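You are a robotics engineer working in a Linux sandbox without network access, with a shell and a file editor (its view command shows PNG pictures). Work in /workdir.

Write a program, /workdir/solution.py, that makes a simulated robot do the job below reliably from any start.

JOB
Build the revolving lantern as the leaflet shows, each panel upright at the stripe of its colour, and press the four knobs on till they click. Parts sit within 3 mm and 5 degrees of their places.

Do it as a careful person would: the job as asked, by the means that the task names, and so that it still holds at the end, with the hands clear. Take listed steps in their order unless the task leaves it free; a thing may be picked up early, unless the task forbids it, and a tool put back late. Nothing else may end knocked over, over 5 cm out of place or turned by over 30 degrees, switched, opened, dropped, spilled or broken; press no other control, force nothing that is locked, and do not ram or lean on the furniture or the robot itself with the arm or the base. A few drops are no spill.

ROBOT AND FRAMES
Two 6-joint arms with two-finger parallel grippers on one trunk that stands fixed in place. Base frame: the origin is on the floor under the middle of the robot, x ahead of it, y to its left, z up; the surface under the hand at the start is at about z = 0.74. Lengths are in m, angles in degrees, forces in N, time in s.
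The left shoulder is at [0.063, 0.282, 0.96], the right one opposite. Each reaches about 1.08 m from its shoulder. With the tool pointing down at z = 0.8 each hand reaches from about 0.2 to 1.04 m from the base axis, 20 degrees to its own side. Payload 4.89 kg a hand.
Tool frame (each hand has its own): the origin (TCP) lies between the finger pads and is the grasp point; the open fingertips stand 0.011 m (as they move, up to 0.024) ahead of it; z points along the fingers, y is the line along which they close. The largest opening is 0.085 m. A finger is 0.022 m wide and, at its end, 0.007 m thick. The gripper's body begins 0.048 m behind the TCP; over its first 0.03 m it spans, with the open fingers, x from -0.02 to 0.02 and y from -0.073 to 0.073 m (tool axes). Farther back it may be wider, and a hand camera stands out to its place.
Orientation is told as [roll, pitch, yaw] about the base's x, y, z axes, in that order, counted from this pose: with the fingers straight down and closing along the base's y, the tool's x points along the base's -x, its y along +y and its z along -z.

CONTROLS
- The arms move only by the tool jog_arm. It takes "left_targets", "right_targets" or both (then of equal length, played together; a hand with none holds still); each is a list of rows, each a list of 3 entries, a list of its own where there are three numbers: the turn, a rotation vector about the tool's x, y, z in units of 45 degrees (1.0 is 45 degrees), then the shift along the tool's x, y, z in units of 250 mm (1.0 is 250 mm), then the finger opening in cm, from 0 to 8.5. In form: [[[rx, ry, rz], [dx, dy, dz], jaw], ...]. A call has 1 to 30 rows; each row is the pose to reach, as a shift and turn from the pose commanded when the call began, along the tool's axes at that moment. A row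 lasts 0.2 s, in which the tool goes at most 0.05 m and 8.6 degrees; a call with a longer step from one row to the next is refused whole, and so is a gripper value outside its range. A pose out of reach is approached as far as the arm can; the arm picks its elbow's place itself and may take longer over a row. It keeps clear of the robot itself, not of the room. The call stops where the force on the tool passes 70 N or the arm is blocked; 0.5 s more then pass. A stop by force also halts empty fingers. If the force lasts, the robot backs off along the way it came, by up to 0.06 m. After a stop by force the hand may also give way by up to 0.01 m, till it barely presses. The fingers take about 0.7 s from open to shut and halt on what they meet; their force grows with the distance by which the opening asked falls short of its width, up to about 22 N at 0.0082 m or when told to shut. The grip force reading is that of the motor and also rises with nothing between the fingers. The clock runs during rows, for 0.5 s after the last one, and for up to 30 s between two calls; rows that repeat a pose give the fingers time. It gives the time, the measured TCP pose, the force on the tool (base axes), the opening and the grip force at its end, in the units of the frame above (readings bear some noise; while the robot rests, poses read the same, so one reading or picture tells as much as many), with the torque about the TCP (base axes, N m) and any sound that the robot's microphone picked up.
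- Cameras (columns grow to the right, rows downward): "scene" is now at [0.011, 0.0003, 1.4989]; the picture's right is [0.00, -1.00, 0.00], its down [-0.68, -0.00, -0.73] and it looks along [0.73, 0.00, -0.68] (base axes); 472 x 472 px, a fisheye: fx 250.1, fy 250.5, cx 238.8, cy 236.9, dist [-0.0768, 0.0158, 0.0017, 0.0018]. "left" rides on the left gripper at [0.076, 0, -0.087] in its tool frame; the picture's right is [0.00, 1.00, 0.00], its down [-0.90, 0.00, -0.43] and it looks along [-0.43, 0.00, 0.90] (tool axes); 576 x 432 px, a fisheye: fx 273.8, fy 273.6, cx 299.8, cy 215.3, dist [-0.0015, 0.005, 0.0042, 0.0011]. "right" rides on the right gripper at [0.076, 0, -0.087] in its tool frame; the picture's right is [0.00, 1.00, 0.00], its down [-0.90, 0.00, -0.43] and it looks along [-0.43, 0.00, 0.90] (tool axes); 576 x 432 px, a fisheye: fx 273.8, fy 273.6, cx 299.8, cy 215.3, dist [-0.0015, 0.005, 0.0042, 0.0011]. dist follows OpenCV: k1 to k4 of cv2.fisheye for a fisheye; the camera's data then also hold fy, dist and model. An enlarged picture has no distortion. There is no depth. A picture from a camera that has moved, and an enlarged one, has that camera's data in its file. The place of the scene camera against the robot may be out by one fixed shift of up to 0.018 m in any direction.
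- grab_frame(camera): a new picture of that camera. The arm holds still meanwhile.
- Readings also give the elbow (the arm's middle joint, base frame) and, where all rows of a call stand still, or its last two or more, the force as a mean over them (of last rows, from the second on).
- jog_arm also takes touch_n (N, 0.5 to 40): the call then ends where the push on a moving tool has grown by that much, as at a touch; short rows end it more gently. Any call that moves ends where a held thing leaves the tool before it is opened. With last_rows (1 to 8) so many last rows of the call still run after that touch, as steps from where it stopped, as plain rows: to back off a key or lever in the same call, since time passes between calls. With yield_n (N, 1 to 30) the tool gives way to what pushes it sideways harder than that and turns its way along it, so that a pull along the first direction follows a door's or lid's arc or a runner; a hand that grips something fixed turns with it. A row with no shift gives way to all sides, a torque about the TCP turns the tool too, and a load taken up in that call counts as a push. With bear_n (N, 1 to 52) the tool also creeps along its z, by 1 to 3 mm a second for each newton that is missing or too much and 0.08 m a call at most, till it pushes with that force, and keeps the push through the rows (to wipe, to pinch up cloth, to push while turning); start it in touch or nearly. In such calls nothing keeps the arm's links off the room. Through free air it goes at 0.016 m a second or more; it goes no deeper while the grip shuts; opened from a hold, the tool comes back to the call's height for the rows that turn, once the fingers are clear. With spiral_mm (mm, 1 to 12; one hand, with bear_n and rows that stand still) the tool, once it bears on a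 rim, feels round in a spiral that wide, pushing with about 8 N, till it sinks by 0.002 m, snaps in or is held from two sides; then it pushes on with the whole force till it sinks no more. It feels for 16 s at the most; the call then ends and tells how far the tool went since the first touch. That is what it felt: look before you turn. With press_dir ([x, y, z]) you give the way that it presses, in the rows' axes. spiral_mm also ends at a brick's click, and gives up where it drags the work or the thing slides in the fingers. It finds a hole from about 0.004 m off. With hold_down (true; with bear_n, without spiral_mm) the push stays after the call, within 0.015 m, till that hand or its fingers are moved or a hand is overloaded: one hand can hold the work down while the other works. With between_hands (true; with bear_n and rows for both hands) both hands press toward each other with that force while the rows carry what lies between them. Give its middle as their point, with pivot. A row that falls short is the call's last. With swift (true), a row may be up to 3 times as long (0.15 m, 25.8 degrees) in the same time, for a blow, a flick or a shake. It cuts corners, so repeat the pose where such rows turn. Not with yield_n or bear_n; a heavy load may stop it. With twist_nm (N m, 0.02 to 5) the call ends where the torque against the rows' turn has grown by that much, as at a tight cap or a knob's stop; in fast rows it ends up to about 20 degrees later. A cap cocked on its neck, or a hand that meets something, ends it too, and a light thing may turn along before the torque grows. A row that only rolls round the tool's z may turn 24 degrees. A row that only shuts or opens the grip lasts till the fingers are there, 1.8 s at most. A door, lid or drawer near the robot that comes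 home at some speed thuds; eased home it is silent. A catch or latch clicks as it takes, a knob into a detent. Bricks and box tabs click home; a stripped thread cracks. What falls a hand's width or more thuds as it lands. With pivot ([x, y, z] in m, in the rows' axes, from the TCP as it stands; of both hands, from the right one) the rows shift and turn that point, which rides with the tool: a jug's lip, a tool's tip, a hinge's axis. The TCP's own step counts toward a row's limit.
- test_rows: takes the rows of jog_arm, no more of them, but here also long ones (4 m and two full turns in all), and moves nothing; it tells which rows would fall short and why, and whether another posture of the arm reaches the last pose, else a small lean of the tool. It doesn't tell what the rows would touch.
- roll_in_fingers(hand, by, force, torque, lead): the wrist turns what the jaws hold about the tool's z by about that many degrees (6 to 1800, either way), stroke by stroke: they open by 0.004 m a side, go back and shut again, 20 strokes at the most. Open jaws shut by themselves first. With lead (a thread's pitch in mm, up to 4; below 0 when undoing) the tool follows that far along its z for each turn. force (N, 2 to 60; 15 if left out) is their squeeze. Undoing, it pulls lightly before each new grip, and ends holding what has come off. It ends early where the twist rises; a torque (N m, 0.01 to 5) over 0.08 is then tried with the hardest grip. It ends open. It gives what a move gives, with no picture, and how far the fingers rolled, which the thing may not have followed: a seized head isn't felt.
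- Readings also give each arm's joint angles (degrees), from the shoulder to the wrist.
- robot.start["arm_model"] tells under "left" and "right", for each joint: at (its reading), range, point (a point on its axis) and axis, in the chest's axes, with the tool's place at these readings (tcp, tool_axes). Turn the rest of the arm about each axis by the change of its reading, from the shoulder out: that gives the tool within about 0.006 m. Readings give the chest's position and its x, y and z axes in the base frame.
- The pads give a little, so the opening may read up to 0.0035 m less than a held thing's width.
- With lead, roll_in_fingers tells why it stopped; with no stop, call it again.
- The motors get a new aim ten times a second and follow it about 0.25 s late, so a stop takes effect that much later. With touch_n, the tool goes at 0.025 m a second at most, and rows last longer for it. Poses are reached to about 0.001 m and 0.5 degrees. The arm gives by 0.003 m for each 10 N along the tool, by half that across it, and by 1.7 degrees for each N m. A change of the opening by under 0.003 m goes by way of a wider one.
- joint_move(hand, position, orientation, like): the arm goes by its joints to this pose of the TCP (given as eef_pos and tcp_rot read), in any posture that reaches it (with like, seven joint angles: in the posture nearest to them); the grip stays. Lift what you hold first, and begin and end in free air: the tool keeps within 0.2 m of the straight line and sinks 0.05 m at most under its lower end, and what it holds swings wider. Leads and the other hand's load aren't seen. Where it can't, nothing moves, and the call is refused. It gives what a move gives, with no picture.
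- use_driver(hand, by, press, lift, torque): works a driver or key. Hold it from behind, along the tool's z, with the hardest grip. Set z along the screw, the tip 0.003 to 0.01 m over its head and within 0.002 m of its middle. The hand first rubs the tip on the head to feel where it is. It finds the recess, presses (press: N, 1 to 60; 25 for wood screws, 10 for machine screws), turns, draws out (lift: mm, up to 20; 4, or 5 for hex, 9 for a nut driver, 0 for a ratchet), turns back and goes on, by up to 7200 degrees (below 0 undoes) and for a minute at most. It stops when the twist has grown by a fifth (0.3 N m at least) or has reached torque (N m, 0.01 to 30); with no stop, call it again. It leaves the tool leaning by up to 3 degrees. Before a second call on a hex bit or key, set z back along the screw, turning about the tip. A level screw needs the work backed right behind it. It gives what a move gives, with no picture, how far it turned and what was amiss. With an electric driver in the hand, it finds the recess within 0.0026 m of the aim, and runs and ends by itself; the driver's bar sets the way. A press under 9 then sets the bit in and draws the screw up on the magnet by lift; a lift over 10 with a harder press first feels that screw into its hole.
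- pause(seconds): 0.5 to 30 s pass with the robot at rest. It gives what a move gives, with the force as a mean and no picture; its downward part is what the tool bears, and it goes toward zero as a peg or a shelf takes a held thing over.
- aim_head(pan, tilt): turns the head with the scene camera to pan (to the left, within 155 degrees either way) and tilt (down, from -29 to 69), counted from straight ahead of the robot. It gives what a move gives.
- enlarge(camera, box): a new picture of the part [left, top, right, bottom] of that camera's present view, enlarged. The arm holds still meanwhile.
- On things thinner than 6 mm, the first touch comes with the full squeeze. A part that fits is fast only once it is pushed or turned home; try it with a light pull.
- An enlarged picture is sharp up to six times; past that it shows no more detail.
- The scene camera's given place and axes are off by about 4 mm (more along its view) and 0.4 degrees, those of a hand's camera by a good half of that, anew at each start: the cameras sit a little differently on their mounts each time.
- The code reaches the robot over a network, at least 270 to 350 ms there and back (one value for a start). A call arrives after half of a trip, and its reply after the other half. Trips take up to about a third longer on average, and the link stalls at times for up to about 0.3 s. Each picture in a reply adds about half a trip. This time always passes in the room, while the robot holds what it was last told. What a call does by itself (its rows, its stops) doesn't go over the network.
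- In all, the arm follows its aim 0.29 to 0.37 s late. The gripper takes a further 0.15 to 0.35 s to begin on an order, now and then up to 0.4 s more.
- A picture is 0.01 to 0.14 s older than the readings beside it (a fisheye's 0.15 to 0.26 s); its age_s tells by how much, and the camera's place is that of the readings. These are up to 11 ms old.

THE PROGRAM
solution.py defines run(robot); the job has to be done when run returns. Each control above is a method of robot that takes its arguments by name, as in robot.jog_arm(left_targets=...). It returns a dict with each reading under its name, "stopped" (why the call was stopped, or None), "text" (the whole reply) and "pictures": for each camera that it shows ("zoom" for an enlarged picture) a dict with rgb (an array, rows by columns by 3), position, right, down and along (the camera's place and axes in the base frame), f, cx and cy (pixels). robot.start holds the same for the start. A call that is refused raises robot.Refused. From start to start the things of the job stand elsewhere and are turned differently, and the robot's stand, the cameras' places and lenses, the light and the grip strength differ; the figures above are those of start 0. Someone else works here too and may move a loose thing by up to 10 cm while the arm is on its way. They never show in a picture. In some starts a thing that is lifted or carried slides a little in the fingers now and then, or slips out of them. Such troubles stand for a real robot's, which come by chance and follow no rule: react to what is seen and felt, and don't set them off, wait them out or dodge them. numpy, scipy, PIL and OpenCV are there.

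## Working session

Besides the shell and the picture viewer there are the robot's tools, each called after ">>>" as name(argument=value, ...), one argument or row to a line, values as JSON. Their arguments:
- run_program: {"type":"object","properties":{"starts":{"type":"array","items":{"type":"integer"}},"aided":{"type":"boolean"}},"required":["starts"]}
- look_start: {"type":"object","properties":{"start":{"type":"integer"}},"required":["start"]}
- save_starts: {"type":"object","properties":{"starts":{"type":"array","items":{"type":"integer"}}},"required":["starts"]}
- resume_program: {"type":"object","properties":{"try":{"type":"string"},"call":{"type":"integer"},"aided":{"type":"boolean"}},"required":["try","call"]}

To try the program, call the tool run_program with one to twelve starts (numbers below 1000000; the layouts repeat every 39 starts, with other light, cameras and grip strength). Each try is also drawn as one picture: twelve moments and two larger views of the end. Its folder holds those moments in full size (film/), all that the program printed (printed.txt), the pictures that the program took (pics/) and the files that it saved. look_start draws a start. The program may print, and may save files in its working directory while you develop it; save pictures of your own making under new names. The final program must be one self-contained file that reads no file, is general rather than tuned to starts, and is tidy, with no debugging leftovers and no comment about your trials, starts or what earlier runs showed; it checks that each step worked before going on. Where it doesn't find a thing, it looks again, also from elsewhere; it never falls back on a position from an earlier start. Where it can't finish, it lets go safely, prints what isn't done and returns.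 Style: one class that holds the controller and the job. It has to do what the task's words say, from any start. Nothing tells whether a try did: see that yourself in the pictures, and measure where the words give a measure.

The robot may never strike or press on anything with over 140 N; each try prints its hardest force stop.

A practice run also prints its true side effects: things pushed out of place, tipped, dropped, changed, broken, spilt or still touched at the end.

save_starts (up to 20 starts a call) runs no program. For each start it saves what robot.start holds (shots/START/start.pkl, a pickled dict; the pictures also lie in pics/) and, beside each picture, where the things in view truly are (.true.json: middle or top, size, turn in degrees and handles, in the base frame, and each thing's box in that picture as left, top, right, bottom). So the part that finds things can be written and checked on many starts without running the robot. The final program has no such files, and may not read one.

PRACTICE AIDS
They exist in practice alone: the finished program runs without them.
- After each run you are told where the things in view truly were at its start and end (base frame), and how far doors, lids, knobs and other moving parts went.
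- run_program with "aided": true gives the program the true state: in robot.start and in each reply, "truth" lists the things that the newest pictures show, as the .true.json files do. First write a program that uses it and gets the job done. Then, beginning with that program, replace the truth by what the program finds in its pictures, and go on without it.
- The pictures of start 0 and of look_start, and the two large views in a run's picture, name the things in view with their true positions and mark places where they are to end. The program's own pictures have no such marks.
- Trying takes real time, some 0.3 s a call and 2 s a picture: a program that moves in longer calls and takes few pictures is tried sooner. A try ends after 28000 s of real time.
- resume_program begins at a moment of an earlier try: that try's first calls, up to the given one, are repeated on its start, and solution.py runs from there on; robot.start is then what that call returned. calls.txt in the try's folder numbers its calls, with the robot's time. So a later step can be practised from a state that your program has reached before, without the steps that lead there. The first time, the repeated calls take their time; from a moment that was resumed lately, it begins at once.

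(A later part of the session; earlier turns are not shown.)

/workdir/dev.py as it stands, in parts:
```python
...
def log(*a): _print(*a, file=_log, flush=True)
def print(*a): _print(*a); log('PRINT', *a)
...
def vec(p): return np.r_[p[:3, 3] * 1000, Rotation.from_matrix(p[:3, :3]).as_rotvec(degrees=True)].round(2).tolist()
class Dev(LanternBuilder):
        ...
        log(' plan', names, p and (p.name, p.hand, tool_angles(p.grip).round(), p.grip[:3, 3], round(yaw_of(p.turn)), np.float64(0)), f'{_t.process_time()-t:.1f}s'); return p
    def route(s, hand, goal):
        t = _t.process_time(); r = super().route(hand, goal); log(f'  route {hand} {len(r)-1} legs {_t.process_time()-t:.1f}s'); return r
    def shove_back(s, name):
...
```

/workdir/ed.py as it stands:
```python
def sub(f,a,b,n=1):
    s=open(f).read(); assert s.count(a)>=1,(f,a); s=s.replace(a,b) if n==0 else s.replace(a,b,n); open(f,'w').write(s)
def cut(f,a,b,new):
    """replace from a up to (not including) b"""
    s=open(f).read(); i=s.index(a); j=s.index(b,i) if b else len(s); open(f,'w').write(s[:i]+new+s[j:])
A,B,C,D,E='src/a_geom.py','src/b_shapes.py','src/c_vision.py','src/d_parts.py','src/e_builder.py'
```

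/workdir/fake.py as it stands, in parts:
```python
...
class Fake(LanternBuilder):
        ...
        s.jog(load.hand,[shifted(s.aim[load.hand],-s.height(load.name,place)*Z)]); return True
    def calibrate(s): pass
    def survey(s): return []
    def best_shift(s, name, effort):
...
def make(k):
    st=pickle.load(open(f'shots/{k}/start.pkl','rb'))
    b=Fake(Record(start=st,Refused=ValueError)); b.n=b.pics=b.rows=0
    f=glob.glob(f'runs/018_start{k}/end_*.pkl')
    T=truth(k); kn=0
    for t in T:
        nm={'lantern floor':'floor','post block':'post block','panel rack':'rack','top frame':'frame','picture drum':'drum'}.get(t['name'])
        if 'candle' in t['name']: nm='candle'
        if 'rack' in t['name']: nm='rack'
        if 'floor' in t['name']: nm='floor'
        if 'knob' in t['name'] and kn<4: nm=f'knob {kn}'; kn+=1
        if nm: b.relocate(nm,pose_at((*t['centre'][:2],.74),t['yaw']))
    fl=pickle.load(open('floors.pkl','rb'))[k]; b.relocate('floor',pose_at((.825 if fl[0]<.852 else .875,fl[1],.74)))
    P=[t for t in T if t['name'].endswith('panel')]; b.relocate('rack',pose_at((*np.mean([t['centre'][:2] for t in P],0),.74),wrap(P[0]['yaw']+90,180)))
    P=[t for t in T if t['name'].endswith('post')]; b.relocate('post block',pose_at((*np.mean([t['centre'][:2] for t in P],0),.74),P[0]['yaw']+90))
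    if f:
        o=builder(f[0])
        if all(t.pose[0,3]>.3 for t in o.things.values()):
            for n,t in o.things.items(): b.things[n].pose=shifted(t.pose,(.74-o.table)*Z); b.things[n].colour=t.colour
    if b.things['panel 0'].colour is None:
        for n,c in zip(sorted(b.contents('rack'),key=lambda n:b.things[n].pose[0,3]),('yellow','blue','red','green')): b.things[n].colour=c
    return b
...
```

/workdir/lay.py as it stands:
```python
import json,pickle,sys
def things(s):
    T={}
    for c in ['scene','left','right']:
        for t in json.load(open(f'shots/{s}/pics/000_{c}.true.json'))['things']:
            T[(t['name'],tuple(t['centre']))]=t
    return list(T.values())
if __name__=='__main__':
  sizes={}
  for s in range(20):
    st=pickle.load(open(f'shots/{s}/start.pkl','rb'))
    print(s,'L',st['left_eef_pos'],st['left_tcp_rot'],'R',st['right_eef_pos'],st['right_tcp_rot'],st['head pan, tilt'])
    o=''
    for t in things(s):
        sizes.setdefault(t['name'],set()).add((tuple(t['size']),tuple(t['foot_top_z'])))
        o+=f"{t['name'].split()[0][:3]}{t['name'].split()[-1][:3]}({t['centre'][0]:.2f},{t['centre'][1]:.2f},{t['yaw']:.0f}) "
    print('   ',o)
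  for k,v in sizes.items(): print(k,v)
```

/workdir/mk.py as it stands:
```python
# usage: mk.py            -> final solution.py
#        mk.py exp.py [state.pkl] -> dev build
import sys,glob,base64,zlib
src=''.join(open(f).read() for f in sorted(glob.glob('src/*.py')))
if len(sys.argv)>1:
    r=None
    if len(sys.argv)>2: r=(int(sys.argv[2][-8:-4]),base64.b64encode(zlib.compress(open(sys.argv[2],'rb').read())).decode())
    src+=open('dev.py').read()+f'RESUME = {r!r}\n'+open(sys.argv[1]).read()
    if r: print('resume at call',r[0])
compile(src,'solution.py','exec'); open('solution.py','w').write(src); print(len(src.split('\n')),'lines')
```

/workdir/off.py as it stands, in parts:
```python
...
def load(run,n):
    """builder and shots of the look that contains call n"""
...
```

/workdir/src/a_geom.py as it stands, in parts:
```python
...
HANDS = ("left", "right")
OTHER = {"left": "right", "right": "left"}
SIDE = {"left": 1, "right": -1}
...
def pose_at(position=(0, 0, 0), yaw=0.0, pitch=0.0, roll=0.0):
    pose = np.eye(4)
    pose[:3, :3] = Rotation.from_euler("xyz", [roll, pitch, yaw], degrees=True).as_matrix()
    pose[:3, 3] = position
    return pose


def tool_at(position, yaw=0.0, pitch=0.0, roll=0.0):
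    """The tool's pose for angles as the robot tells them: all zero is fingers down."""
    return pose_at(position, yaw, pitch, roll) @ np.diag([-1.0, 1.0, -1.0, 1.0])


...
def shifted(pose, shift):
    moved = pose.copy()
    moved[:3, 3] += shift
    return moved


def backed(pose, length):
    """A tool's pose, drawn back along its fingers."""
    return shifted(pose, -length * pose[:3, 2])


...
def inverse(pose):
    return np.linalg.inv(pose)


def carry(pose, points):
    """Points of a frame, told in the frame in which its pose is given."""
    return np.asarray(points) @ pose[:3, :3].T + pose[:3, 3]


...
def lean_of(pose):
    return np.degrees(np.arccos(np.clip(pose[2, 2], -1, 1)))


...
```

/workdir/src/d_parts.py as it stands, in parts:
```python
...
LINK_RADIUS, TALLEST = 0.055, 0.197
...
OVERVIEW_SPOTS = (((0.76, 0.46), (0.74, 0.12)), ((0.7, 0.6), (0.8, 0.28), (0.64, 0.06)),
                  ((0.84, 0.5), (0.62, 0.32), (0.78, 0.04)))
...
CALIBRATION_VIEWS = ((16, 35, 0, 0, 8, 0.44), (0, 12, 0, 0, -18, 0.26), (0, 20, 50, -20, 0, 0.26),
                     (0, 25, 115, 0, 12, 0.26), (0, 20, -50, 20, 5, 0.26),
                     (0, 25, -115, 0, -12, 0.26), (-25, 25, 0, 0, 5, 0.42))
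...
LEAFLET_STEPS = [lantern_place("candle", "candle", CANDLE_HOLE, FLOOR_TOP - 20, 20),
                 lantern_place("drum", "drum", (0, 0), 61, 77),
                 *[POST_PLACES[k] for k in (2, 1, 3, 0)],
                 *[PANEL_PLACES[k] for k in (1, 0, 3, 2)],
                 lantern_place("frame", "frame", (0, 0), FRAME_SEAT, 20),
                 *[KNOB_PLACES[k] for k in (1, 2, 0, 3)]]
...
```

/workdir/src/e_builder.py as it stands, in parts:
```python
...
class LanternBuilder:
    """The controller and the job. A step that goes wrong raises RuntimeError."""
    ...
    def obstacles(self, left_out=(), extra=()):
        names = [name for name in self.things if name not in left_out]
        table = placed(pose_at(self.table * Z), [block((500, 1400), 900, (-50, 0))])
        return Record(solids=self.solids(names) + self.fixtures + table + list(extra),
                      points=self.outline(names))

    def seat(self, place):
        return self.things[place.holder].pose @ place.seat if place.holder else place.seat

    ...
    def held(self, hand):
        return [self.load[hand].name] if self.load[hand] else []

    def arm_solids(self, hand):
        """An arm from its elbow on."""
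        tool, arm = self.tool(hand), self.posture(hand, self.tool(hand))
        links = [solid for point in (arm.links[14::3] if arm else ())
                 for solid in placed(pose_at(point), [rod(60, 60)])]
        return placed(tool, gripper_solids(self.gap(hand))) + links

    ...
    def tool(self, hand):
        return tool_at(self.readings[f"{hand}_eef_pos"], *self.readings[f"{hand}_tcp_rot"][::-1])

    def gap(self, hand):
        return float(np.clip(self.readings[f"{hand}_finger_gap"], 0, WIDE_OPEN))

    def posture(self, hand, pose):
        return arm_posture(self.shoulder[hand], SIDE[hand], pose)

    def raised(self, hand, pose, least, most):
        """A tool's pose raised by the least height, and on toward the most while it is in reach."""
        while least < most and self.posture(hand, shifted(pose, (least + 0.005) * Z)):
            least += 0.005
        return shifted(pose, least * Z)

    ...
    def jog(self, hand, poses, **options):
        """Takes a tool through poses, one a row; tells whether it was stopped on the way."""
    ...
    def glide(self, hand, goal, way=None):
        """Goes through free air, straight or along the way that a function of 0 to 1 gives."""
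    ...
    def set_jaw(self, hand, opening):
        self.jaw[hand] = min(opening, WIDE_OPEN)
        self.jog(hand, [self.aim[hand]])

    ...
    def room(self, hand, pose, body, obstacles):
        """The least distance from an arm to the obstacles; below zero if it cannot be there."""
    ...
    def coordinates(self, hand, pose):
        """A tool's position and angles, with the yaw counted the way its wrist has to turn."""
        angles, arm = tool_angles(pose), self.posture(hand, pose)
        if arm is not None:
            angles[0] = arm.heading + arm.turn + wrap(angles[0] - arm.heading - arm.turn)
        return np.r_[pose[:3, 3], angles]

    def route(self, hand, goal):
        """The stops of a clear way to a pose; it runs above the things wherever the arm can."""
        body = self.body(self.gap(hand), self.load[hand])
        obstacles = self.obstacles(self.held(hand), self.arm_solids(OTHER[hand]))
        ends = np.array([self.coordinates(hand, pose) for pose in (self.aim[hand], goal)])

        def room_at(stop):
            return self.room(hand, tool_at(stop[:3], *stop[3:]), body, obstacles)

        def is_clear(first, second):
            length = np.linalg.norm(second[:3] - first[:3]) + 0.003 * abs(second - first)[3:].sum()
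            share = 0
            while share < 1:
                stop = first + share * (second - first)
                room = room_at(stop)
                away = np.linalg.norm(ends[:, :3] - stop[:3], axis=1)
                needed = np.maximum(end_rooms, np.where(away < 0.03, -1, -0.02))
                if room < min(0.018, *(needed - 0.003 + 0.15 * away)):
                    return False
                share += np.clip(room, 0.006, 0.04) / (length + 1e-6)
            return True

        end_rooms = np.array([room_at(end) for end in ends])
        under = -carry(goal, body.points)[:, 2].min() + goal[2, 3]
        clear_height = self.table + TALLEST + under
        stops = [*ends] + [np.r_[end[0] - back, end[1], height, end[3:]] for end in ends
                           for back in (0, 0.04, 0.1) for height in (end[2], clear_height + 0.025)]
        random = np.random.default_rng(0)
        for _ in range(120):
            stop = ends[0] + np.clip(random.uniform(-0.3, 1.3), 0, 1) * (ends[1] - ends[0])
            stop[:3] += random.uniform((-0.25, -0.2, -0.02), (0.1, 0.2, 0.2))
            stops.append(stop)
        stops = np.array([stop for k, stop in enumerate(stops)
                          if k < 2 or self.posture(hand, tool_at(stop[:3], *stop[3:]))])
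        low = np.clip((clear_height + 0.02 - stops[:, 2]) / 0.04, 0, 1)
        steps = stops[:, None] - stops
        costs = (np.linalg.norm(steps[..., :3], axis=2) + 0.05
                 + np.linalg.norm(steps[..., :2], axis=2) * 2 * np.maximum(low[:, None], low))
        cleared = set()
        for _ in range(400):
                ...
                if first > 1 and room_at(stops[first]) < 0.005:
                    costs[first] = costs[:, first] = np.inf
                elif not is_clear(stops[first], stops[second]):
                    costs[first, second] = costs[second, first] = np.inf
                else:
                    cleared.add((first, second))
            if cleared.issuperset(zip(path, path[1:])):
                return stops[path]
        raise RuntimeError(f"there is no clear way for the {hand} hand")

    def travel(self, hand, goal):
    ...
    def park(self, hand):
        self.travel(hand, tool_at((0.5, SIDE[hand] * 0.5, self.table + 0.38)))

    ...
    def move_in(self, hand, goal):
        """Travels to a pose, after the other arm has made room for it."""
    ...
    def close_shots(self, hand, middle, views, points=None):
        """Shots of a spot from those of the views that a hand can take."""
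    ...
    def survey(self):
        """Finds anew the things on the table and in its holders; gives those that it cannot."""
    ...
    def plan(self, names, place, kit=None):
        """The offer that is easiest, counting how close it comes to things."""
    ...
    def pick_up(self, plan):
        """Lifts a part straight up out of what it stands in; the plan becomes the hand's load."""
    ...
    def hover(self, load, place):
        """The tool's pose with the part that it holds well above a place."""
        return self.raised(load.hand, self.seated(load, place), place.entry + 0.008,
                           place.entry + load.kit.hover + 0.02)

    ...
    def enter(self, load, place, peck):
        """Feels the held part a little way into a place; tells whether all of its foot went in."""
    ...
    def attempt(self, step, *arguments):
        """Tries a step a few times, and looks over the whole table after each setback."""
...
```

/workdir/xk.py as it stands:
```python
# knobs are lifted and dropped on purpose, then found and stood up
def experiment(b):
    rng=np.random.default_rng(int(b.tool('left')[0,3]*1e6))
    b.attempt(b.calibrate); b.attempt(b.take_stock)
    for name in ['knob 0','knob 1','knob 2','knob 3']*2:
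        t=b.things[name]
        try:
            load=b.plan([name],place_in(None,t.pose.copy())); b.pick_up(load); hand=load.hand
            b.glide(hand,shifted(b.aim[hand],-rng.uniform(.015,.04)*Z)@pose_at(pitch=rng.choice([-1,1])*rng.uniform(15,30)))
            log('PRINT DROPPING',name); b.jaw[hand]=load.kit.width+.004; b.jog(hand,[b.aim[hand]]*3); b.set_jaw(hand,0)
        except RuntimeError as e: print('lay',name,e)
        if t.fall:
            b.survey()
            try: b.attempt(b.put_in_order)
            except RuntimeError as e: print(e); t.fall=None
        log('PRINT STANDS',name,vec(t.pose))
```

```bash
cd /workdir && cat > t41.py <<'EOF'
from off import *
st,hand,goal=pickle.load(open('r.pkl','rb')); b=LanternBuilder.__new__(LanternBuilder); b.__dict__.update(st)
a=b.coordinates(hand,b.aim[hand]); g=b.coordinates(hand,goal)
body=b.body(b.gap(hand),b.load[hand]); ob=b.obstacles(b.held(hand),b.arm_solids(OTHER[hand]))
for s in np.linspace(0,1,11):
    c=a+s*(g-a); p=tool_at(c[:3],*c[3:]); arm=b.posture(hand,p); print(c,round(b.room(hand,p,body,ob),4),arm and (round(arm.turn),round(arm.reach_left,3)))
for dz in (0,.03,.06,.09,.12):
    print(dz,[round(b.room(hand,shifted(b.aim[hand],[dx,0,dz]),body,ob),3) for dx in (0,-.02,-.04,-.07,-.1,-.15)])
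for dz in (0,.01,.02,.03,.06):
    print(dz,[round(b.room(hand,shifted(goal,[dx,dy,dz]),body,ob),3) for dx,dy in ((0,0),(-.02,0),(-.04,0),(-.1,0),(0,.03),(0,.06),(0,.1))])
under = -carry(goal, body.points)[:, 2].min() + goal[2, 3]; print(b.table+TALLEST+under)
t=time.time()
try: print(b.route(hand,goal))
except RuntimeError as e: print(e)
print(time.time()-t)
EOF
python t41.py
```

```text
[   0.9231    0.2218    0.9487 -101.      -10.        0.    ] 0.038 (-100, np.float64(0.009))
[  0.9128   0.1998   0.9608 -99.9    -10.       0.    ] 0.0309 (-97, np.float64(0.012))
[  0.9025   0.1777   0.9729 -98.8    -10.       0.    ] 0.0239 (-94, np.float64(0.014))
[  0.8922   0.1557   0.985  -97.7    -10.       0.    ] 0.0168 (-92, np.float64(0.016))
[  0.8819   0.1337   0.9971 -96.6    -10.       0.    ] 0.0098 (-89, np.float64(0.016))
[  0.8716   0.1116   1.0092 -95.5    -10.       0.    ] 0.0061 (-86, np.float64(0.016))
[  0.8612   0.0896   1.0213 -94.4    -10.       0.    ] 0.0265 (-84, np.float64(0.015))
[  0.8509   0.0675   1.0334 -93.3    -10.       0.    ] 0.0204 (-81, np.float64(0.014))
[  0.8406   0.0455   1.0455 -92.2    -10.       0.    ] 0.017 (-78, np.float64(0.011))
[  0.8303   0.0235   1.0576 -91.1    -10.       0.    ] 0.0138 (-75, np.float64(0.008))
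[  0.82     0.0014   1.0697 -90.     -10.       0.    ] 0.024 (-72, np.float64(0.004))
0 [np.float64(0.038), np.float64(0.018), np.float64(-0.001), np.float64(0.023), np.float64(0.024), np.float64(0.017)]
0.03 [-1.0, np.float64(0.018), np.float64(-0.001), np.float64(0.023), np.float64(0.024), np.float64(0.017)]
0.06 [-1.0, np.float64(0.019), np.float64(0.005), np.float64(0.023), np.float64(0.024), np.float64(0.018)]
0.09 [-1.0, -1.0, np.float64(0.035), np.float64(0.042), np.float64(0.042), np.float64(0.039)]
0.12 [-1.0, -1.0, -1.0, 0.06, 0.06, 0.06]
0 [np.float64(0.024), np.float64(0.029), np.float64(0.043), np.float64(0.035), np.float64(0.024), np.float64(0.024), np.float64(0.024)]
0.01 [-1.0, np.float64(0.037), np.float64(0.049), np.float64(0.043), np.float64(0.034), np.float64(0.034), np.float64(0.034)]
0.02 [-1.0, np.float64(0.047), np.float64(0.057), np.float64(0.051), np.float64(0.044), np.float64(0.044), np.float64(0.044)]
0.03 [-1.0, np.float64(0.056), 0.06, np.float64(0.06), -1.0, np.float64(0.054), np.float64(0.054)]
0.06 [-1.0, -1.0, 0.06, 0.06, -1.0, -1.0, 0.06]
1.0627355903887046
there is no clear way for the left hand
3.2331531047821045
```

```bash
cd /workdir && python - <<'EOF'
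from ed import *
sub(E,'''        while least < most and self.posture(hand, shifted(pose, (least + 0.005) * Z)):
''','''        while least < most and self.posture(hand, shifted(pose, (least + 0.015) * Z)):
''')
sub(E,'''    def route(self, hand, goal):
''','''    def route(self, hand, goal, margin=0.018):
''')
sub(E,'if room < min(0.018, *(needed','if room < min(margin, *(needed')
sub(E,'''        random = np.random.default_rng(0)
        for _ in range(120):
            stop = ends[0] + np.clip(random.uniform(-0.3, 1.3), 0, 1) * (ends[1] - ends[0])
            stop[:3] += random.uniform((-0.25, -0.2, -0.02), (0.1, 0.2, 0.2))
''','''        random = np.random.default_rng(self.setbacks)
        for scale in (1, 1, 0.4) * 50:
            stop = ends[0] + np.clip(random.uniform(-0.3, 1.3), 0, 1) * (ends[1] - ends[0])
            stop[:3] += scale * random.uniform((-0.25, -0.2, -0.02), (0.1, 0.2, 0.2))
''')
sub(E,'''        raise RuntimeError(f"there is no clear way for the {hand} hand")
''','''        if margin > 0.006:
            return self.route(hand, goal, margin - 0.0065)
        raise RuntimeError(f"there is no clear way for the {hand} hand")
''')
sub('dev.py','''    def route(s, hand, goal):
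        t = _t.process_time(); r = super().route(hand, goal); log(f'  route {hand} {len(r)-1} legs''','''    def route(s, hand, goal, margin=0.018):
        if margin < .018: log('PRINT TIGHT ROUTE', margin)
        t = _t.process_time(); r = super().route(hand, goal, margin); log(f'  route {hand} {len(r)-1} legs''')
sub('fake.py','''    def calibrate(s): pass
''','''    def route(s,hand,goal,margin=.018):
        if margin<.018: print('   TIGHT',margin,s.held(hand))
        return super().route(hand,goal,margin)
    def calibrate(s):
        views=[]; s.look=lambda h,p=None: views.append(1) or [Record(hands=[])]; global add_colours
        ns=[len(s.close_shots(h,carry(s.things['floor'].pose,.03*Z),CALIBRATION_VIEWS)) for h in HANDS]; del s.look; print(' calib views',ns,end='')
        for spots in OVERVIEW_SPOTS:
            for h in HANDS:
                for x,y in spots: assert s.posture(h,tool_at((x,SIDE[h]*y,s.table+.4),0,-8))
''')
EOF
python t41.py | tail -6;  (timeout 570 python fake.py q 9 12 13 14 15 > f1.txt 2>&1 & timeout 570 python fake.py q 16 17 18 19 0 > f2.txt 2>&1; wait); cat f1.txt f2.txt | cut -c1-150 | grep -v "^ plan\|^ SHIFT" | sed 's/{.*//; s/ SHIFT.*//'
```

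```text
1.0627355903887046
[[   0.9231    0.2218    0.9487 -101.      -10.        0.    ]
 [   0.8856    0.1849    1.0379  -99.6161  -10.        0.    ]
 [   0.8283    0.1398    1.0823  -94.6948  -10.        0.    ]
 [   0.82      0.0014    1.0697  -90.      -10.        0.    ]]
0.4033470153808594
== start 9 
 calib views [6, 6]
The lantern is built.
 calls 388 rows 3117 pics 126 92s
== start 12 
 calib views [6, 6]
The lantern is built.
 calls 344 rows 2842 pics 117 91s
== start 13 
 calib views [6, 6]
The lantern is built.
 calls 340 rows 2749 pics 117 71s
== start 14 
 calib views [6, 6]
The lantern is built.
 calls 341 rows 2770 pics 117 86s
== start 15 
 calib views [6, 6]
The lantern is built.
 calls 394 rows 3162 pics 126 120s
== start 16 
 calib views [6, 6]
The lantern is built.
 calls 355 rows 2858 pics 122 79s
== start 17 
 calib views [6, 6]
The lantern is built.
 calls 342 rows 2759 pics 117 79s
== start 18 
 calib views [6, 6]
The lantern is built.
 calls 386 rows 2988 pics 126 85s
== start 19 
 calib views [6, 6]
The lantern is built.
 calls 387 rows 3125 pics 126 93s
== start 0 
 calib views [6, 6]
The lantern is built.
 calls 355 rows 2829 pics 122 93s
```

```bash
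cd /workdir && grep -h CALIB runs/036*/log.txt | awk '{print $NF}' | tr '\n' ' '; cat > mix.py <<'EOF'
# mix.py k:0,1 s:2 ... -> xm.py (experiment chosen by start)
import sys,pickle,re
import numpy as np
out='import zlib\n'; table={}
for a in sys.argv[1:]:
    e,ss=a.split(':'); out+=open(f'x{e}.py').read().replace('def experiment(',f'def exp_{e}(')
    for k in ss.split(','):
        st=pickle.load(open(f'shots/{k}/start.pkl','rb')); table[tuple(np.round(np.r_[st['left_eef_pos'],st['right_eef_pos']],4).tolist())]=e
out+=f'''
SEED={np.random.randint(1000)}
def experiment(b):
    T={table!r}; here=np.r_[b.readings['left_eef_pos'],b.readings['right_eef_pos']]
    e=T[min(T,key=lambda k:np.linalg.norm(here-k))]; log('PRINT EXP',e); globals()['exp_'+e](b)
'''
open('xm.py','w').write(out)
EOF
cat > xs.py <<'EOF'
# panels are gripped too shallow on purpose, and the first peck is off; then the frame is dropped over the lantern
def experiment(b):
    approach=LanternBuilder.approach; enter=LanternBuilder.enter
    backs=[.024,.018,.012,.022]; offs=[2.5,0,-2.5,0,2.5,0,-2.5,0]
    def shallow(s,plan):
        approach(s,plan); d=backs.pop(0) if backs else 0; log('PRINT SHALLOW',d); s.glide(plan.hand,backed(s.aim[plan.hand],d))
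    def off(s,load,place,peck):
        d=offs.pop(0) if offs else 0; r=enter(s,load,place,np.array(peck)+d*s.seat(place)[:2,1]); log('PRINT ENTER',d,r,round(lean_of(s.things[load.name].pose),1)); return r
    for s in (b.calibrate,b.take_stock,b.bring_rack_in_reach,b.bring_floor_in_reach): b.attempt(s)
    for place in LEAFLET_STEPS[2:6]: b.attempt(b.mount,place)
    Dev.approach=shallow; Dev.enter=off
    for place in LEAFLET_STEPS[6:10]: b.attempt(b.mount,place)
    Dev.approach=approach; Dev.enter=enter
    rng=np.random.default_rng(SEED+int(b.tool('left')[0,3]*1e6)); place=LEAFLET_STEPS[10]
    for k in range(3):
        b.built.pop('frame',None)
        try:
            load=b.plan(['frame'],place); b.pick_up(load); hand=load.hand
            goal=shifted(b.hover(load,place),np.r_[rng.uniform(-.05,.01),rng.uniform(-.05,.05),0]); b.move_in(hand,goal@pose_at(yaw=rng.uniform(-20,20)))
            log('PRINT DROPPING',vec(inverse(b.seat(place))@b.things['frame'].pose)); b.jaw[hand]=load.kit.width+.006; b.jog(hand,[b.aim[hand]]*3); b.set_jaw(hand,0)
        except RuntimeError as e: log('PRINT lay',e)
        b.survey(); b.attempt(b.mount,place)
    for h in HANDS: b.park(h)
EOF
sed -i "s/for name in \['knob 0','knob 1','knob 2','knob 3'\]\*2:/for name in ['knob 0','knob 1','knob 2','knob 3','candle','knob 0']:/" xk.py
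python mix.py k:1,9,15 s:2,12,18 && python mk.py xm.py
```

```text
2033 lines
grep: runs/036*/log.txt: No such file or directory
```

>>> run_program(
  starts=[1,9,15,2,12,18],
)

```text
start 1: the program ran to its end; ended at 2403 s after 814 calls; force stops 0; side effects: lantern knob1 on the floor; picture: runs/042_start1/film.png
truly, at the start (base frame, m): stub candle middle [0.795, -0.474, 0.759], turned 83.0 degrees; picture drum middle [1.009, 0.168, 0.784], turned -21.0 degrees; grooved post middle [0.774, -0.168, 0.836], turned -111.0 degrees; grooved post middle [0.756, -0.216, 0.836], turned -111.0 degrees; grooved post middle [0.737, -0.265, 0.836], turned -111.0 degrees; grooved post middle [0.719, -0.313, 0.836], turned -111.0 degrees; red blossom panel middle [0.752, 0.199, 0.813], turned -75.0 degrees; yellow butterfly panel middle [0.67, 0.177, 0.813], turned -75.0 degrees; green lotus panel middle [0.792, 0.21, 0.813], turned -75.0 degrees; blue moon panel middle [0.711, 0.188, 0.813], turned -75.0 degrees; top frame middle [0.939, -0.325, 0.744], turned 38.0 degrees; corner knob middle [0.748, 0.408, 0.752], turned 154.0 degrees; corner knob middle [0.879, 0.288, 0.752], turned -159.0 degrees; corner knob middle [0.822, 0.358, 0.752], turned 112.0 degrees; panel block middle [0.735, 0.195, 0.753], turned -75.0 degrees
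truly, at the end (base frame, m): stub candle middle [0.778, -0.464, 0.759], turned 79.0 degrees; picture drum middle [1.009, 0.168, 0.784], turned -21.0 degrees; grooved post middle [0.774, -0.168, 0.836], turned -111.0 degrees; grooved post middle [0.756, -0.216, 0.836], turned -111.0 degrees; grooved post middle [0.737, -0.265, 0.836], turned -111.0 degrees; grooved post middle [0.719, -0.313, 0.836], turned -111.0 degrees; red blossom panel middle [0.752, 0.199, 0.813], turned -75.0 degrees; yellow butterfly panel middle [0.67, 0.177, 0.813], turned -75.0 degrees; green lotus panel middle [0.792, 0.21, 0.813], turned -75.0 degrees; blue moon panel middle [0.711, 0.188, 0.813], turned -75.0 degrees; top frame middle [0.939, -0.325, 0.744], turned 38.0 degrees; corner knob middle [0.065, 0.544, 0.008], turned -174.0 degrees; corner knob middle [0.825, 0.341, 0.752], turned 95.0 degrees; corner knob middle [0.764, 0.381, 0.752], turned 37.0 degrees
lay knob 0 knob 0 slipped out of the fingers
lay knob 1 knob 1 slipped out of the fingers
lay knob 2 knob 2 slipped out of the fingers
lay knob 3 knob 3 slipped out of the fingers
Setback: knob 3 slipped out of the fingers.
lay candle candle slipped out of the fingers
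lay knob 0 knob 0 slipped out of the fingers
Setback: knob 0 is not where it was.
Setback: knob 0 is not where it was.
Setback: knob 0 is not where it was.
Setback: knob 0 is not where it was.
Setback: knob 0 is not where it was.
the step 'put in order' failed again and again

start 9: the program ran to its end; ended at 2757 s after 945 calls; force stops 0; side effects: lantern knob2 on the floor; picture: runs/042_start9/film.png
truly, at the start (base frame, m): stub candle middle [0.763, -0.557, 0.759], turned -166.0 degrees; picture drum middle [0.714, 0.195, 0.784], turned -163.0 degrees; grooved post middle [0.71, -0.212, 0.836], turned -73.0 degrees; grooved post middle [0.725, -0.262, 0.836], turned -73.0 degrees; grooved post middle [0.74, -0.311, 0.836], turned -73.0 degrees; grooved post middle [0.755, -0.361, 0.836], turned -73.0 degrees; red blossom panel middle [0.96, 0.213, 0.813], turned -101.0 degrees; yellow butterfly panel middle [0.878, 0.229, 0.813], turned -101.0 degrees; green lotus panel middle [1.001, 0.205, 0.813], turned -101.0 degrees; blue moon panel middle [0.919, 0.221, 0.813], turned -101.0 degrees; top frame middle [0.922, -0.319, 0.744], turned 58.0 degrees; corner knob middle [0.658, 0.302, 0.752], turned -122.0 degrees; corner knob middle [0.671, 0.344, 0.752], turned -21.0 degrees; corner knob middle [0.762, 0.335, 0.752], turned 97.0 degrees; corner knob middle [0.844, 0.423, 0.752], turned 97.0 degrees; post block middle [0.733, -0.287, 0.755], turned -73.0 degrees
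truly, at the end (base frame, m): stub candle middle [0.785, -0.56, 0.759], turned -169.0 degrees; picture drum middle [0.714, 0.195, 0.784], turned -163.0 degrees; grooved post middle [0.71, -0.212, 0.836], turned -73.0 degrees; grooved post middle [0.725, -0.262, 0.836], turned -73.0 degrees; grooved post middle [0.74, -0.311, 0.836], turned -73.0 degrees; grooved post middle [0.755, -0.361, 0.836], turned -73.0 degrees; red blossom panel middle [0.96, 0.213, 0.813], turned -101.0 degrees; yellow butterfly panel middle [0.878, 0.229, 0.813], turned -101.0 degrees; green lotus panel middle [1.001, 0.205, 0.813], turned -101.0 degrees; blue moon panel middle [0.919, 0.221, 0.813], turned -101.0 degrees; top frame middle [0.922, -0.319, 0.744], turned 58.0 degrees; corner knob middle [0.646, 0.28, 0.752], turned -156.0 degrees; corner knob middle [0.181, 0.399, 0.008], turned 50.0 degrees; corner knob middle [0.785, 0.339, 0.752], turned 7.0 degrees; corner knob middle [0.826, 0.5, 0.752], turned -47.0 degrees; panel block middle [0.943, 0.216, 0.753], turned -101.0 degrees
lay knob 0 knob 0 slipped out of the fingers
Setback: the fingers missed knob 0.
lay knob 1 knob 1 slipped out of the fingers
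lay knob 2 knob 2 slipped out of the fingers
solution.py:1687: UserWarning: Gimbal lock detected. Setting third angle to zero since it is not possible to uniquely determine all angles.
  return self.plan([name], place_in(None, pose), kit)
lay knob 3 knob 3 slipped out of the fingers
Setback: knob 3 is not where it was.
Setback: knob 3 is not where it was.
Setback: knob 3 is not where it was.
Setback: knob 3 is not where it was.
Setback: knob 3 is not where it was.
the step 'put in order' failed again and again
lay candle candle slipped out of the fingers
lay knob 0 knob 0 slipped out of the fingers

start 15: the program ran to its end; ended at 1808 s after 606 calls; force stops 0; side effects: none; picture: runs/042_start15/film.png
truly, at the start (base frame, m): stub candle middle [0.646, -0.422, 0.759], turned -152.0 degrees; picture drum middle [1.062, 0.334, 0.784], turned 30.0 degrees; grooved post middle [0.758, -0.227, 0.836], turned -87.0 degrees; grooved post middle [0.761, -0.279, 0.836], turned -87.0 degrees; grooved post middle [0.763, -0.331, 0.836], turned -87.0 degrees; grooved post middle [0.766, -0.383, 0.836], turned -87.0 degrees; red blossom panel middle [0.931, 0.118, 0.813], turned -94.0 degrees; yellow butterfly panel middle [0.847, 0.124, 0.813], turned -94.0 degrees; green lotus panel middle [0.973, 0.116, 0.813], turned -94.0 degrees; blue moon panel middle [0.889, 0.121, 0.813], turned -94.0 degrees; top frame middle [0.935, -0.271, 0.744], turned 171.0 degrees; corner knob middle [0.759, 0.074, 0.752], turned -150.0 degrees; corner knob middle [0.745, 0.413, 0.752], turned -26.0 degrees; corner knob middle [0.657, 0.194, 0.752], turned 154.0 degrees; corner knob middle [0.734, 0.301, 0.752], turned 38.0 degrees; post block middle [0.762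, -0.305, 0.755], turned -87.0 degrees
truly, at the end (base frame, m): stub candle middle [0.628, -0.416, 0.759], turned -147.0 degrees; picture drum middle [1.062, 0.334, 0.784], turned 30.0 degrees; grooved post middle [0.758, -0.227, 0.836], turned -87.0 degrees; grooved post middle [0.761, -0.279, 0.836], turned -87.0 degrees; grooved post middle [0.763, -0.331, 0.836], turned -87.0 degrees; grooved post middle [0.766, -0.383, 0.836], turned -87.0 degrees; red blossom panel middle [0.931, 0.118, 0.813], turned -94.0 degrees; yellow butterfly panel middle [0.847, 0.124, 0.813], turned -94.0 degrees; green lotus panel middle [0.973, 0.116, 0.813], turned -94.0 degrees; blue moon panel middle [0.889, 0.121, 0.813], turned -94.0 degrees; top frame middle [0.935, -0.271, 0.744], turned 171.0 degrees; corner knob middle [0.646, 0.03, 0.752], turned -155.0 degrees; corner knob middle [0.721, 0.408, 0.752], turned 75.0 degrees; corner knob middle [0.664, 0.23, 0.752], turned 115.0 degrees; corner knob middle [0.804, 0.329, 0.752], turned 98.0 degrees; lantern floor middle [0.825, -0.07, 0.808], turned -90.0 degrees
lay knob 0 knob 0 slipped out of the fingers
lay knob 1 knob 1 slipped out of the fingers
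lay knob 2 knob 2 slipped out of the fingers
lay knob 3 knob 3 slipped out of the fingers
lay candle candle slipped out of the fingers
lay knob 0 knob 0 slipped out of the fingers

start 2: the program ran to its end; ended at 1824 s after 681 calls; force stops 0; side effects: none; picture: runs/042_start2/film.png
truly, at the start (base frame, m): stub candle middle [0.814, -0.276, 0.759], turned -75.0 degrees; picture drum middle [0.913, 0.378, 0.784], turned 153.0 degrees; grooved post middle [0.722, -0.24, 0.836], turned -94.0 degrees; grooved post middle [0.718, -0.292, 0.836], turned -94.0 degrees; grooved post middle [0.715, -0.344, 0.836], turned -94.0 degrees; grooved post middle [0.711, -0.396, 0.836], turned -94.0 degrees; red blossom panel middle [0.944, 0.095, 0.813], turned -101.0 degrees; yellow butterfly panel middle [0.862, 0.11, 0.813], turned -101.0 degrees; green lotus panel middle [0.986, 0.087, 0.813], turned -101.0 degrees; blue moon panel middle [0.903, 0.103, 0.813], turned -101.0 degrees; top frame middle [0.756, -0.593, 0.744], turned -177.0 degrees; corner knob middle [0.741, 0.201, 0.752], turned 96.0 degrees; corner knob middle [0.829, 0.395, 0.752], turned -4.0 degrees; corner knob middle [0.866, 0.225, 0.752], turned -93.0 degrees; corner knob middle [0.81, 0.298, 0.752], turned 173.0 degrees; post block middle [0.717, -0.318, 0.755], turned -94.0 degrees
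truly, at the end (base frame, m): stub candle middle [0.814, -0.276, 0.759], turned -75.0 degrees; picture drum middle [0.913, 0.378, 0.784], turned 153.0 degrees; grooved post middle [0.786, -0.027, 0.835], turned -173.0 degrees; grooved post middle [0.657, -0.041, 0.835], turned -84.0 degrees; grooved post middle [0.672, -0.171, 0.835], turned 7.0 degrees; grooved post middle [0.801, -0.156, 0.835], turned 97.0 degrees; red blossom panel middle [0.664, -0.105, 0.835], turned -83.0 degrees; yellow butterfly panel middle [0.736, -0.163, 0.835], turned -173.0 degrees; green lotus panel middle [0.794, -0.091, 0.835], turned -83.0 degrees; blue moon panel middle [0.721, -0.034, 0.835], turned 6.0 degrees; top frame middle [0.729, -0.099, 0.906], turned -173.0 degrees; corner knob middle [0.696, 0.26, 0.752], turned 96.0 degrees; corner knob middle [0.829, 0.395, 0.752], turned -4.0 degrees; corner knob middle [0.866, 0.225, 0.752], turned -93.0 degrees; corner knob middle [0.81, 0.298, 0.752], turned 173.0 degrees

start 12: the program ran to its end; ended at 1696 s after 629 calls; force stops 0; side effects: none; picture: runs/042_start12/film.png
truly, at the start (base frame, m): stub candle middle [0.824, -0.338, 0.759], turned -102.0 degrees; picture drum middle [0.952, 0.475, 0.784], turned 133.0 degrees; grooved post middle [0.697, -0.125, 0.836], turned -69.0 degrees; grooved post middle [0.715, -0.174, 0.836], turned -69.0 degrees; grooved post middle [0.734, -0.222, 0.836], turned -69.0 degrees; grooved post middle [0.752, -0.271, 0.836], turned -69.0 degrees; red blossom panel middle [0.784, 0.27, 0.813], turned -94.0 degrees; yellow butterfly panel middle [0.701, 0.276, 0.813], turned -94.0 degrees; green lotus panel middle [0.826, 0.267, 0.813], turned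 -94.0 degrees; blue moon panel middle [0.742, 0.273, 0.813], turned -94.0 degrees; top frame middle [0.899, -0.132, 0.744], turned -95.0 degrees; corner knob middle [0.629, 0.446, 0.752], turned -144.0 degrees; corner knob middle [0.671, 0.494, 0.752], turned -156.0 degrees; corner knob middle [0.926, 0.327, 0.752], turned -72.0 degrees; corner knob middle [0.775, 0.475, 0.752], turned -12.0 degrees; post block middle [0.725, -0.198, 0.755], turned -69.0 degrees
truly, at the end (base frame, m): stub candle middle [0.824, -0.338, 0.759], turned -102.0 degrees; picture drum middle [0.952, 0.475, 0.784], turned 133.0 degrees; grooved post middle [0.821, 0.146, 0.835], turned -180.0 degrees; grooved post middle [0.691, 0.144, 0.835], turned -90.0 degrees; grooved post middle [0.692, 0.015, 0.835], turned 1.0 degrees; grooved post middle [0.822, 0.015, 0.835], turned 90.0 degrees; red blossom panel middle [0.691, 0.079, 0.835], turned 91.0 degrees; yellow butterfly panel middle [0.756, 0.014, 0.835], turned -180.0 degrees; green lotus panel middle [0.821, 0.081, 0.835], turned 91.0 degrees; blue moon panel middle [0.755, 0.145, 0.835], turned -180.0 degrees; top frame middle [0.757, 0.08, 0.906], turned -89.0 degrees; corner knob middle [0.629, 0.446, 0.752], turned -144.0 degrees; corner knob middle [0.671, 0.494, 0.752], turned -156.0 degrees; corner knob middle [0.775, 0.475, 0.752], turned -12.0 degrees

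start 18: the program ran to its end; ended at 1663 s after 607 calls; force stops 0; side effects: none; picture: runs/042_start18/film.png
truly, at the start (base frame, m): stub candle middle [0.868, -0.484, 0.759], turned 153.0 degrees; picture drum middle [0.98, 0.424, 0.784], turned 37.0 degrees; grooved post middle [0.686, -0.171, 0.836], turned -79.0 degrees; grooved post middle [0.697, -0.222, 0.836], turned -79.0 degrees; grooved post middle [0.707, -0.273, 0.836], turned -79.0 degrees; grooved post middle [0.717, -0.324, 0.836], turned -79.0 degrees; red blossom panel middle [0.912, 0.24, 0.813], turned -84.0 degrees; yellow butterfly panel middle [0.829, 0.231, 0.813], turned -84.0 degrees; green lotus panel middle [0.954, 0.245, 0.813], turned -84.0 degrees; blue moon panel middle [0.87, 0.235, 0.813], turned -84.0 degrees; top frame middle [0.924, -0.295, 0.744], turned -30.0 degrees; corner knob middle [0.75, 0.283, 0.752], turned -9.0 degrees; corner knob middle [0.665, 0.312, 0.752], turned 58.0 degrees; corner knob middle [0.848, 0.358, 0.752], turned -59.0 degrees; corner knob middle [0.783, 0.367, 0.752], turned 17.0 degrees; post block middle [0.702, -0.248, 0.755], turned -79.0 degrees
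truly, at the end (base frame, m): stub candle middle [0.868, -0.484, 0.759], turned 153.0 degrees; picture drum middle [0.98, 0.424, 0.784], turned 37.0 degrees; grooved post middle [0.831, 0.096, 0.836], turned -179.0 degrees; grooved post middle [0.699, 0.093, 0.835], turned -89.0 degrees; grooved post middle [0.703, -0.037, 0.835], turned 1.0 degrees; grooved post middle [0.835, -0.034, 0.836], turned 92.0 degrees; red blossom panel middle [0.701, 0.028, 0.835], turned -88.0 degrees; yellow butterfly panel middle [0.768, -0.035, 0.835], turned 1.0 degrees; green lotus panel middle [0.833, 0.031, 0.835], turned -89.0 degrees; blue moon panel middle [0.763, 0.094, 0.835], turned 1.0 degrees; top frame middle [0.857, -0.015, 0.847], turned 51.0 degrees; corner knob middle [0.75, 0.283, 0.752], turned -9.0 degrees; corner knob middle [0.665, 0.312, 0.752], turned 58.0 degrees; corner knob middle [0.848, 0.358, 0.752], turned -59.0 degrees; corner knob middle [0.783, 0.367, 0.752], turned 17.0 degrees; lantern floor middle [0.766, 0.03, 0.808], turned -89.0 degrees
Setback: no hand can bring frame to where it belongs.
Setback: no hand can bring frame to where it belongs.
Setback: no hand can bring frame to where it belongs.
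Setback: no hand can bring frame to where it belongs.
Setback: no hand can bring frame to where it belongs.
                                                            ~~~~~~~~~~~~~~~~~~~^^^
  File "solution.py", line 2026, in exp_s
    b.survey(); b.attempt(b.mount,place)
                ~~~~~~~~~^^^^^^^^^^^^^^^
  File "solution.py", line 1863, in attempt
    raise RuntimeError(f"the step '{step.__name__.replace('_', ' ')}' failed again and again")
RuntimeError: the step 'mount' failed again and again
```

```bash
cd /workdir; ls runs; for r in 042_start2 042_start12 042_start18; do echo "## $r"; grep -E "^== [F]|PRINT|FOUND|VERIFY|heard" runs/$r/log.txt | grep -v "VERIFY post" | sed -e 's/^   j\([0-9]*\) .*heard.: /  j\1 /; s/PRINT //' | cut -c1-90 | tr '\n' ';' | sed 's/; *\(SHALLOW\|DROPP\)/\n\1/g'; echo; done
```

```text
002_start1
003_start0
004_start0
005_start0
006_start0
007_start11
007_start15
007_start17
007_start2
007_start3
007_start9
008_start0
009_start0
010_start0
011_start0
012_start0
013_start0
014_start0
015_start0
016_start0
017_start0
018_start1
018_start11
018_start13
018_start15
018_start16
018_start19
018_start2
018_start3
018_start6
018_start7
018_start8
018_start9
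019_start0
020_start0
021_start0
021_start15
021_start19
021_start2
022_start1
022_start10
022_start11
022_start12
022_start13
022_start3
022_start4
022_start5
022_start6
022_start7
022_start8
022_start9
023_start0
023_start2
023_start4
023_start6
024_start14
024_start16
024_start17
024_start2
024_start4
024_start6
025_start2
026_start2
027_start2
028_start0
029_start16
030_start14
030_start16
030_start18
030_start5
031_start5
032_start18
033_start17
033_start5
034_start13
034_start17
034_start40
034_start42
034_start45
034_start47
034_start49
034_start51
034_start54
034_start58
035_start3
035_start8
036_start20
036_start21
036_start22
036_start23
036_start24
036_start25
036_start26
036_start27
036_start28
037_start20
037_start21
037_start27
038_start20
039_start21
040_start3
040_start8
041_start11
041_start3
041_start5
041_start8
042_start1
042_start12
042_start15
042_start18
042_start2
042_start9
## 042_start2
EXP s
SHALLOW 0.024;REGRIP panel 1 [-2.03, 0.45, 25.14, -0.9, -0.16, -0.08];ENTER 2.5 True 0.2; VERIFY panel 1 True [-0.14, 0.82, 0.0, 0.03, -0.24, -0.17]
SHALLOW 0.018;REGRIP panel 3 [-1.19, -0.01, 18.02, -0.14, 0.1, 0.14];ENTER 0 True 0.4; VERIFY panel 3 True [0.44, 0.19, 0.0, 0.69, 1.9, 1.97]
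SHALLOW 0.012;ENTER -2.5 True 0.2; VERIFY panel 0 True [-0.33, -1.34, 0.0, 0.04, 0.09, 0.11]
SHALLOW 0.022;REGRIP panel 2 [-1.63, 0.13, 21.62, -0.25, -0.25, 0.37];ENTER 0 True 0.3; VERIFY panel 2 True [0.63, -0.83, 0.0, -0.11, -0.29, -179.64]
DROPPING [-25.07, -2.04, 62.21, -0.2, 0.19, 2.88];lay frame slipped out of the fingers;== FALLEN frame call 484 t1256.4; FOUND frame None [703.83, -102.64, 913.94, -0.36, 10.04, 10.26]; VERIFY frame True [-0.16, 0.22, 0.83, 0.03, -0.06, 0.31]
DROPPING [-9.22, -17.21, 63.53, 0.29, 0.22, 7.88];lay frame slipped out of the fingers;== FALLEN frame call 556 t1463.3; FOUND frame None [723.05, -118.04, 914.11, -8.2, 0.1, 14.2]; VERIFY frame True [-0.12, 1.03, 0.76, 0.07, -0.08, -0.06]
DROPPING [-2.75, 43.86, 62.46, -0.21, -0.08, -8.79];lay frame slipped out of the fingers;== FALLEN frame call 632 t1674.1; FOUND frame None [722.68, -56.22, 916.57, 7.48, 9.58, -90.5]; VERIFY frame True [-0.03, 0.01, 0.73, 0.05, -0.03, -89.77];
## 042_start12
EXP s
SHALLOW 0.024;REGRIP panel 1 [0.32, 0.25, 23.44, -0.24, 0.17, -0.29];ENTER 2.5 True 0.3; VERIFY panel 1 True [0.68, 1.98, 0.04, 0.08, 0.42, -179.97]
SHALLOW 0.018;REGRIP panel 3 [-0.21, 0.6, 18.36, -0.41, -0.17, 0.3];ENTER 0 True 0.3; VERIFY panel 3 True [-0.45, 0.74, 0.0, 0.23, 0.29, -179.69]
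SHALLOW 0.012;ENTER -2.5 True 0.2; VERIFY panel 0 True [0.28, -1.09, 0.0, 0.04, 0.03, -0.21]
SHALLOW 0.022;REGRIP panel 2 [1.77, 0.82, 21.11, -0.47, -0.05, 0.16];ENTER 0 True 0.1; VERIFY panel 2 True [-0.09, 0.18, 0.0, -0.45, 0.25, 0.82];lay the fingers missed frame; VERIFY frame True [0.33, -0.16, 0.61, 0.02, 0.08, 0.15]
DROPPING [-8.71, 50.91, 62.45, 0.37, 0.25, 13.58];lay frame slipped out of the fingers;== FALLEN frame call 507 t1327.9; FOUND frame None [746.95, 129.22, 916.71, 11.15, -1.12, 13.96]; VERIFY frame True [0.02, -0.15, 1.0, -0.06, -0.06, -0.3]
DROPPING [15.06, 28.43, 62.85, 0.41, -0.07, 8.86];lay frame slipped out of the fingers;== FALLEN frame call 584 t1550.8; FOUND frame None [772.02, 109.46, 912.51, 11.31, -0.63, 9.37]; VERIFY frame True [0.17, 0.02, 0.89, -0.12, 0.0, 0.16];
## 042_start18
EXP s
SHALLOW 0.024;REGRIP panel 1 [-1.78, 0.48, 24.68, -0.21, -0.04, -0.25];ENTER 2.5 True 0.2; VERIFY panel 1 True [-0.21, 1.28, 0.0, 0.07, -0.19, -0.09]
SHALLOW 0.018;REGRIP panel 3 [0.16, 0.07, 18.22, -0.44, -0.04, 0.1];ENTER 0 True 0.4; VERIFY panel 3 True [-1.42, -0.57, 0.0, -0.14, 0.31, -0.06]
SHALLOW 0.012;ENTER -2.5 True 0.1; VERIFY panel 0 True [0.46, -0.59, 0.0, 0.1, -0.19, 179.99]
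SHALLOW 0.022;REGRIP panel 2 [-1.02, 0.45, 22.08, -0.27, -0.11, 0.03];ENTER 0 True 0.1; VERIFY panel 2 True [-0.06, -0.08, 0.0, 0.6, 0.17, -179.79]
DROPPING [19.83, -19.33, 64.29, 0.39, -0.15, -14.6];lay frame slipped out of the fingers;== FALLEN frame call 446 t1168.3; FOUND frame None [786.72, 10.84, 912.11, -9.18, -1.07, -12.84]; VERIFY frame True [0.75, 0.76, 0.49, 0.02, 0.16, -0.37]
DROPPING [15.86, -40.78, 64.43, 0.08, 0.21, 12.28];lay frame slipped out of the fingers;== FALLEN frame call 520 t1392.9; FOUND frame None [853.23, -12.5, 844.41, 64.41, 45.11, 32.92];Setback: no hand can bring frame to where it belongs.;Setback: no hand can bring frame to where it belongs.;Setback: no hand can bring frame to where it belongs.;Setback: no hand can bring frame to where it belongs.;Setback: no hand can bring frame to where it belongs.;    e=T[min(T,key=lambda k:np.linalg.norm(here-k))]; log('EXP',e); globals()['exp_'+e](b);                                                            ~~~~~~~~~~~~~~~~~~~^^^;
```

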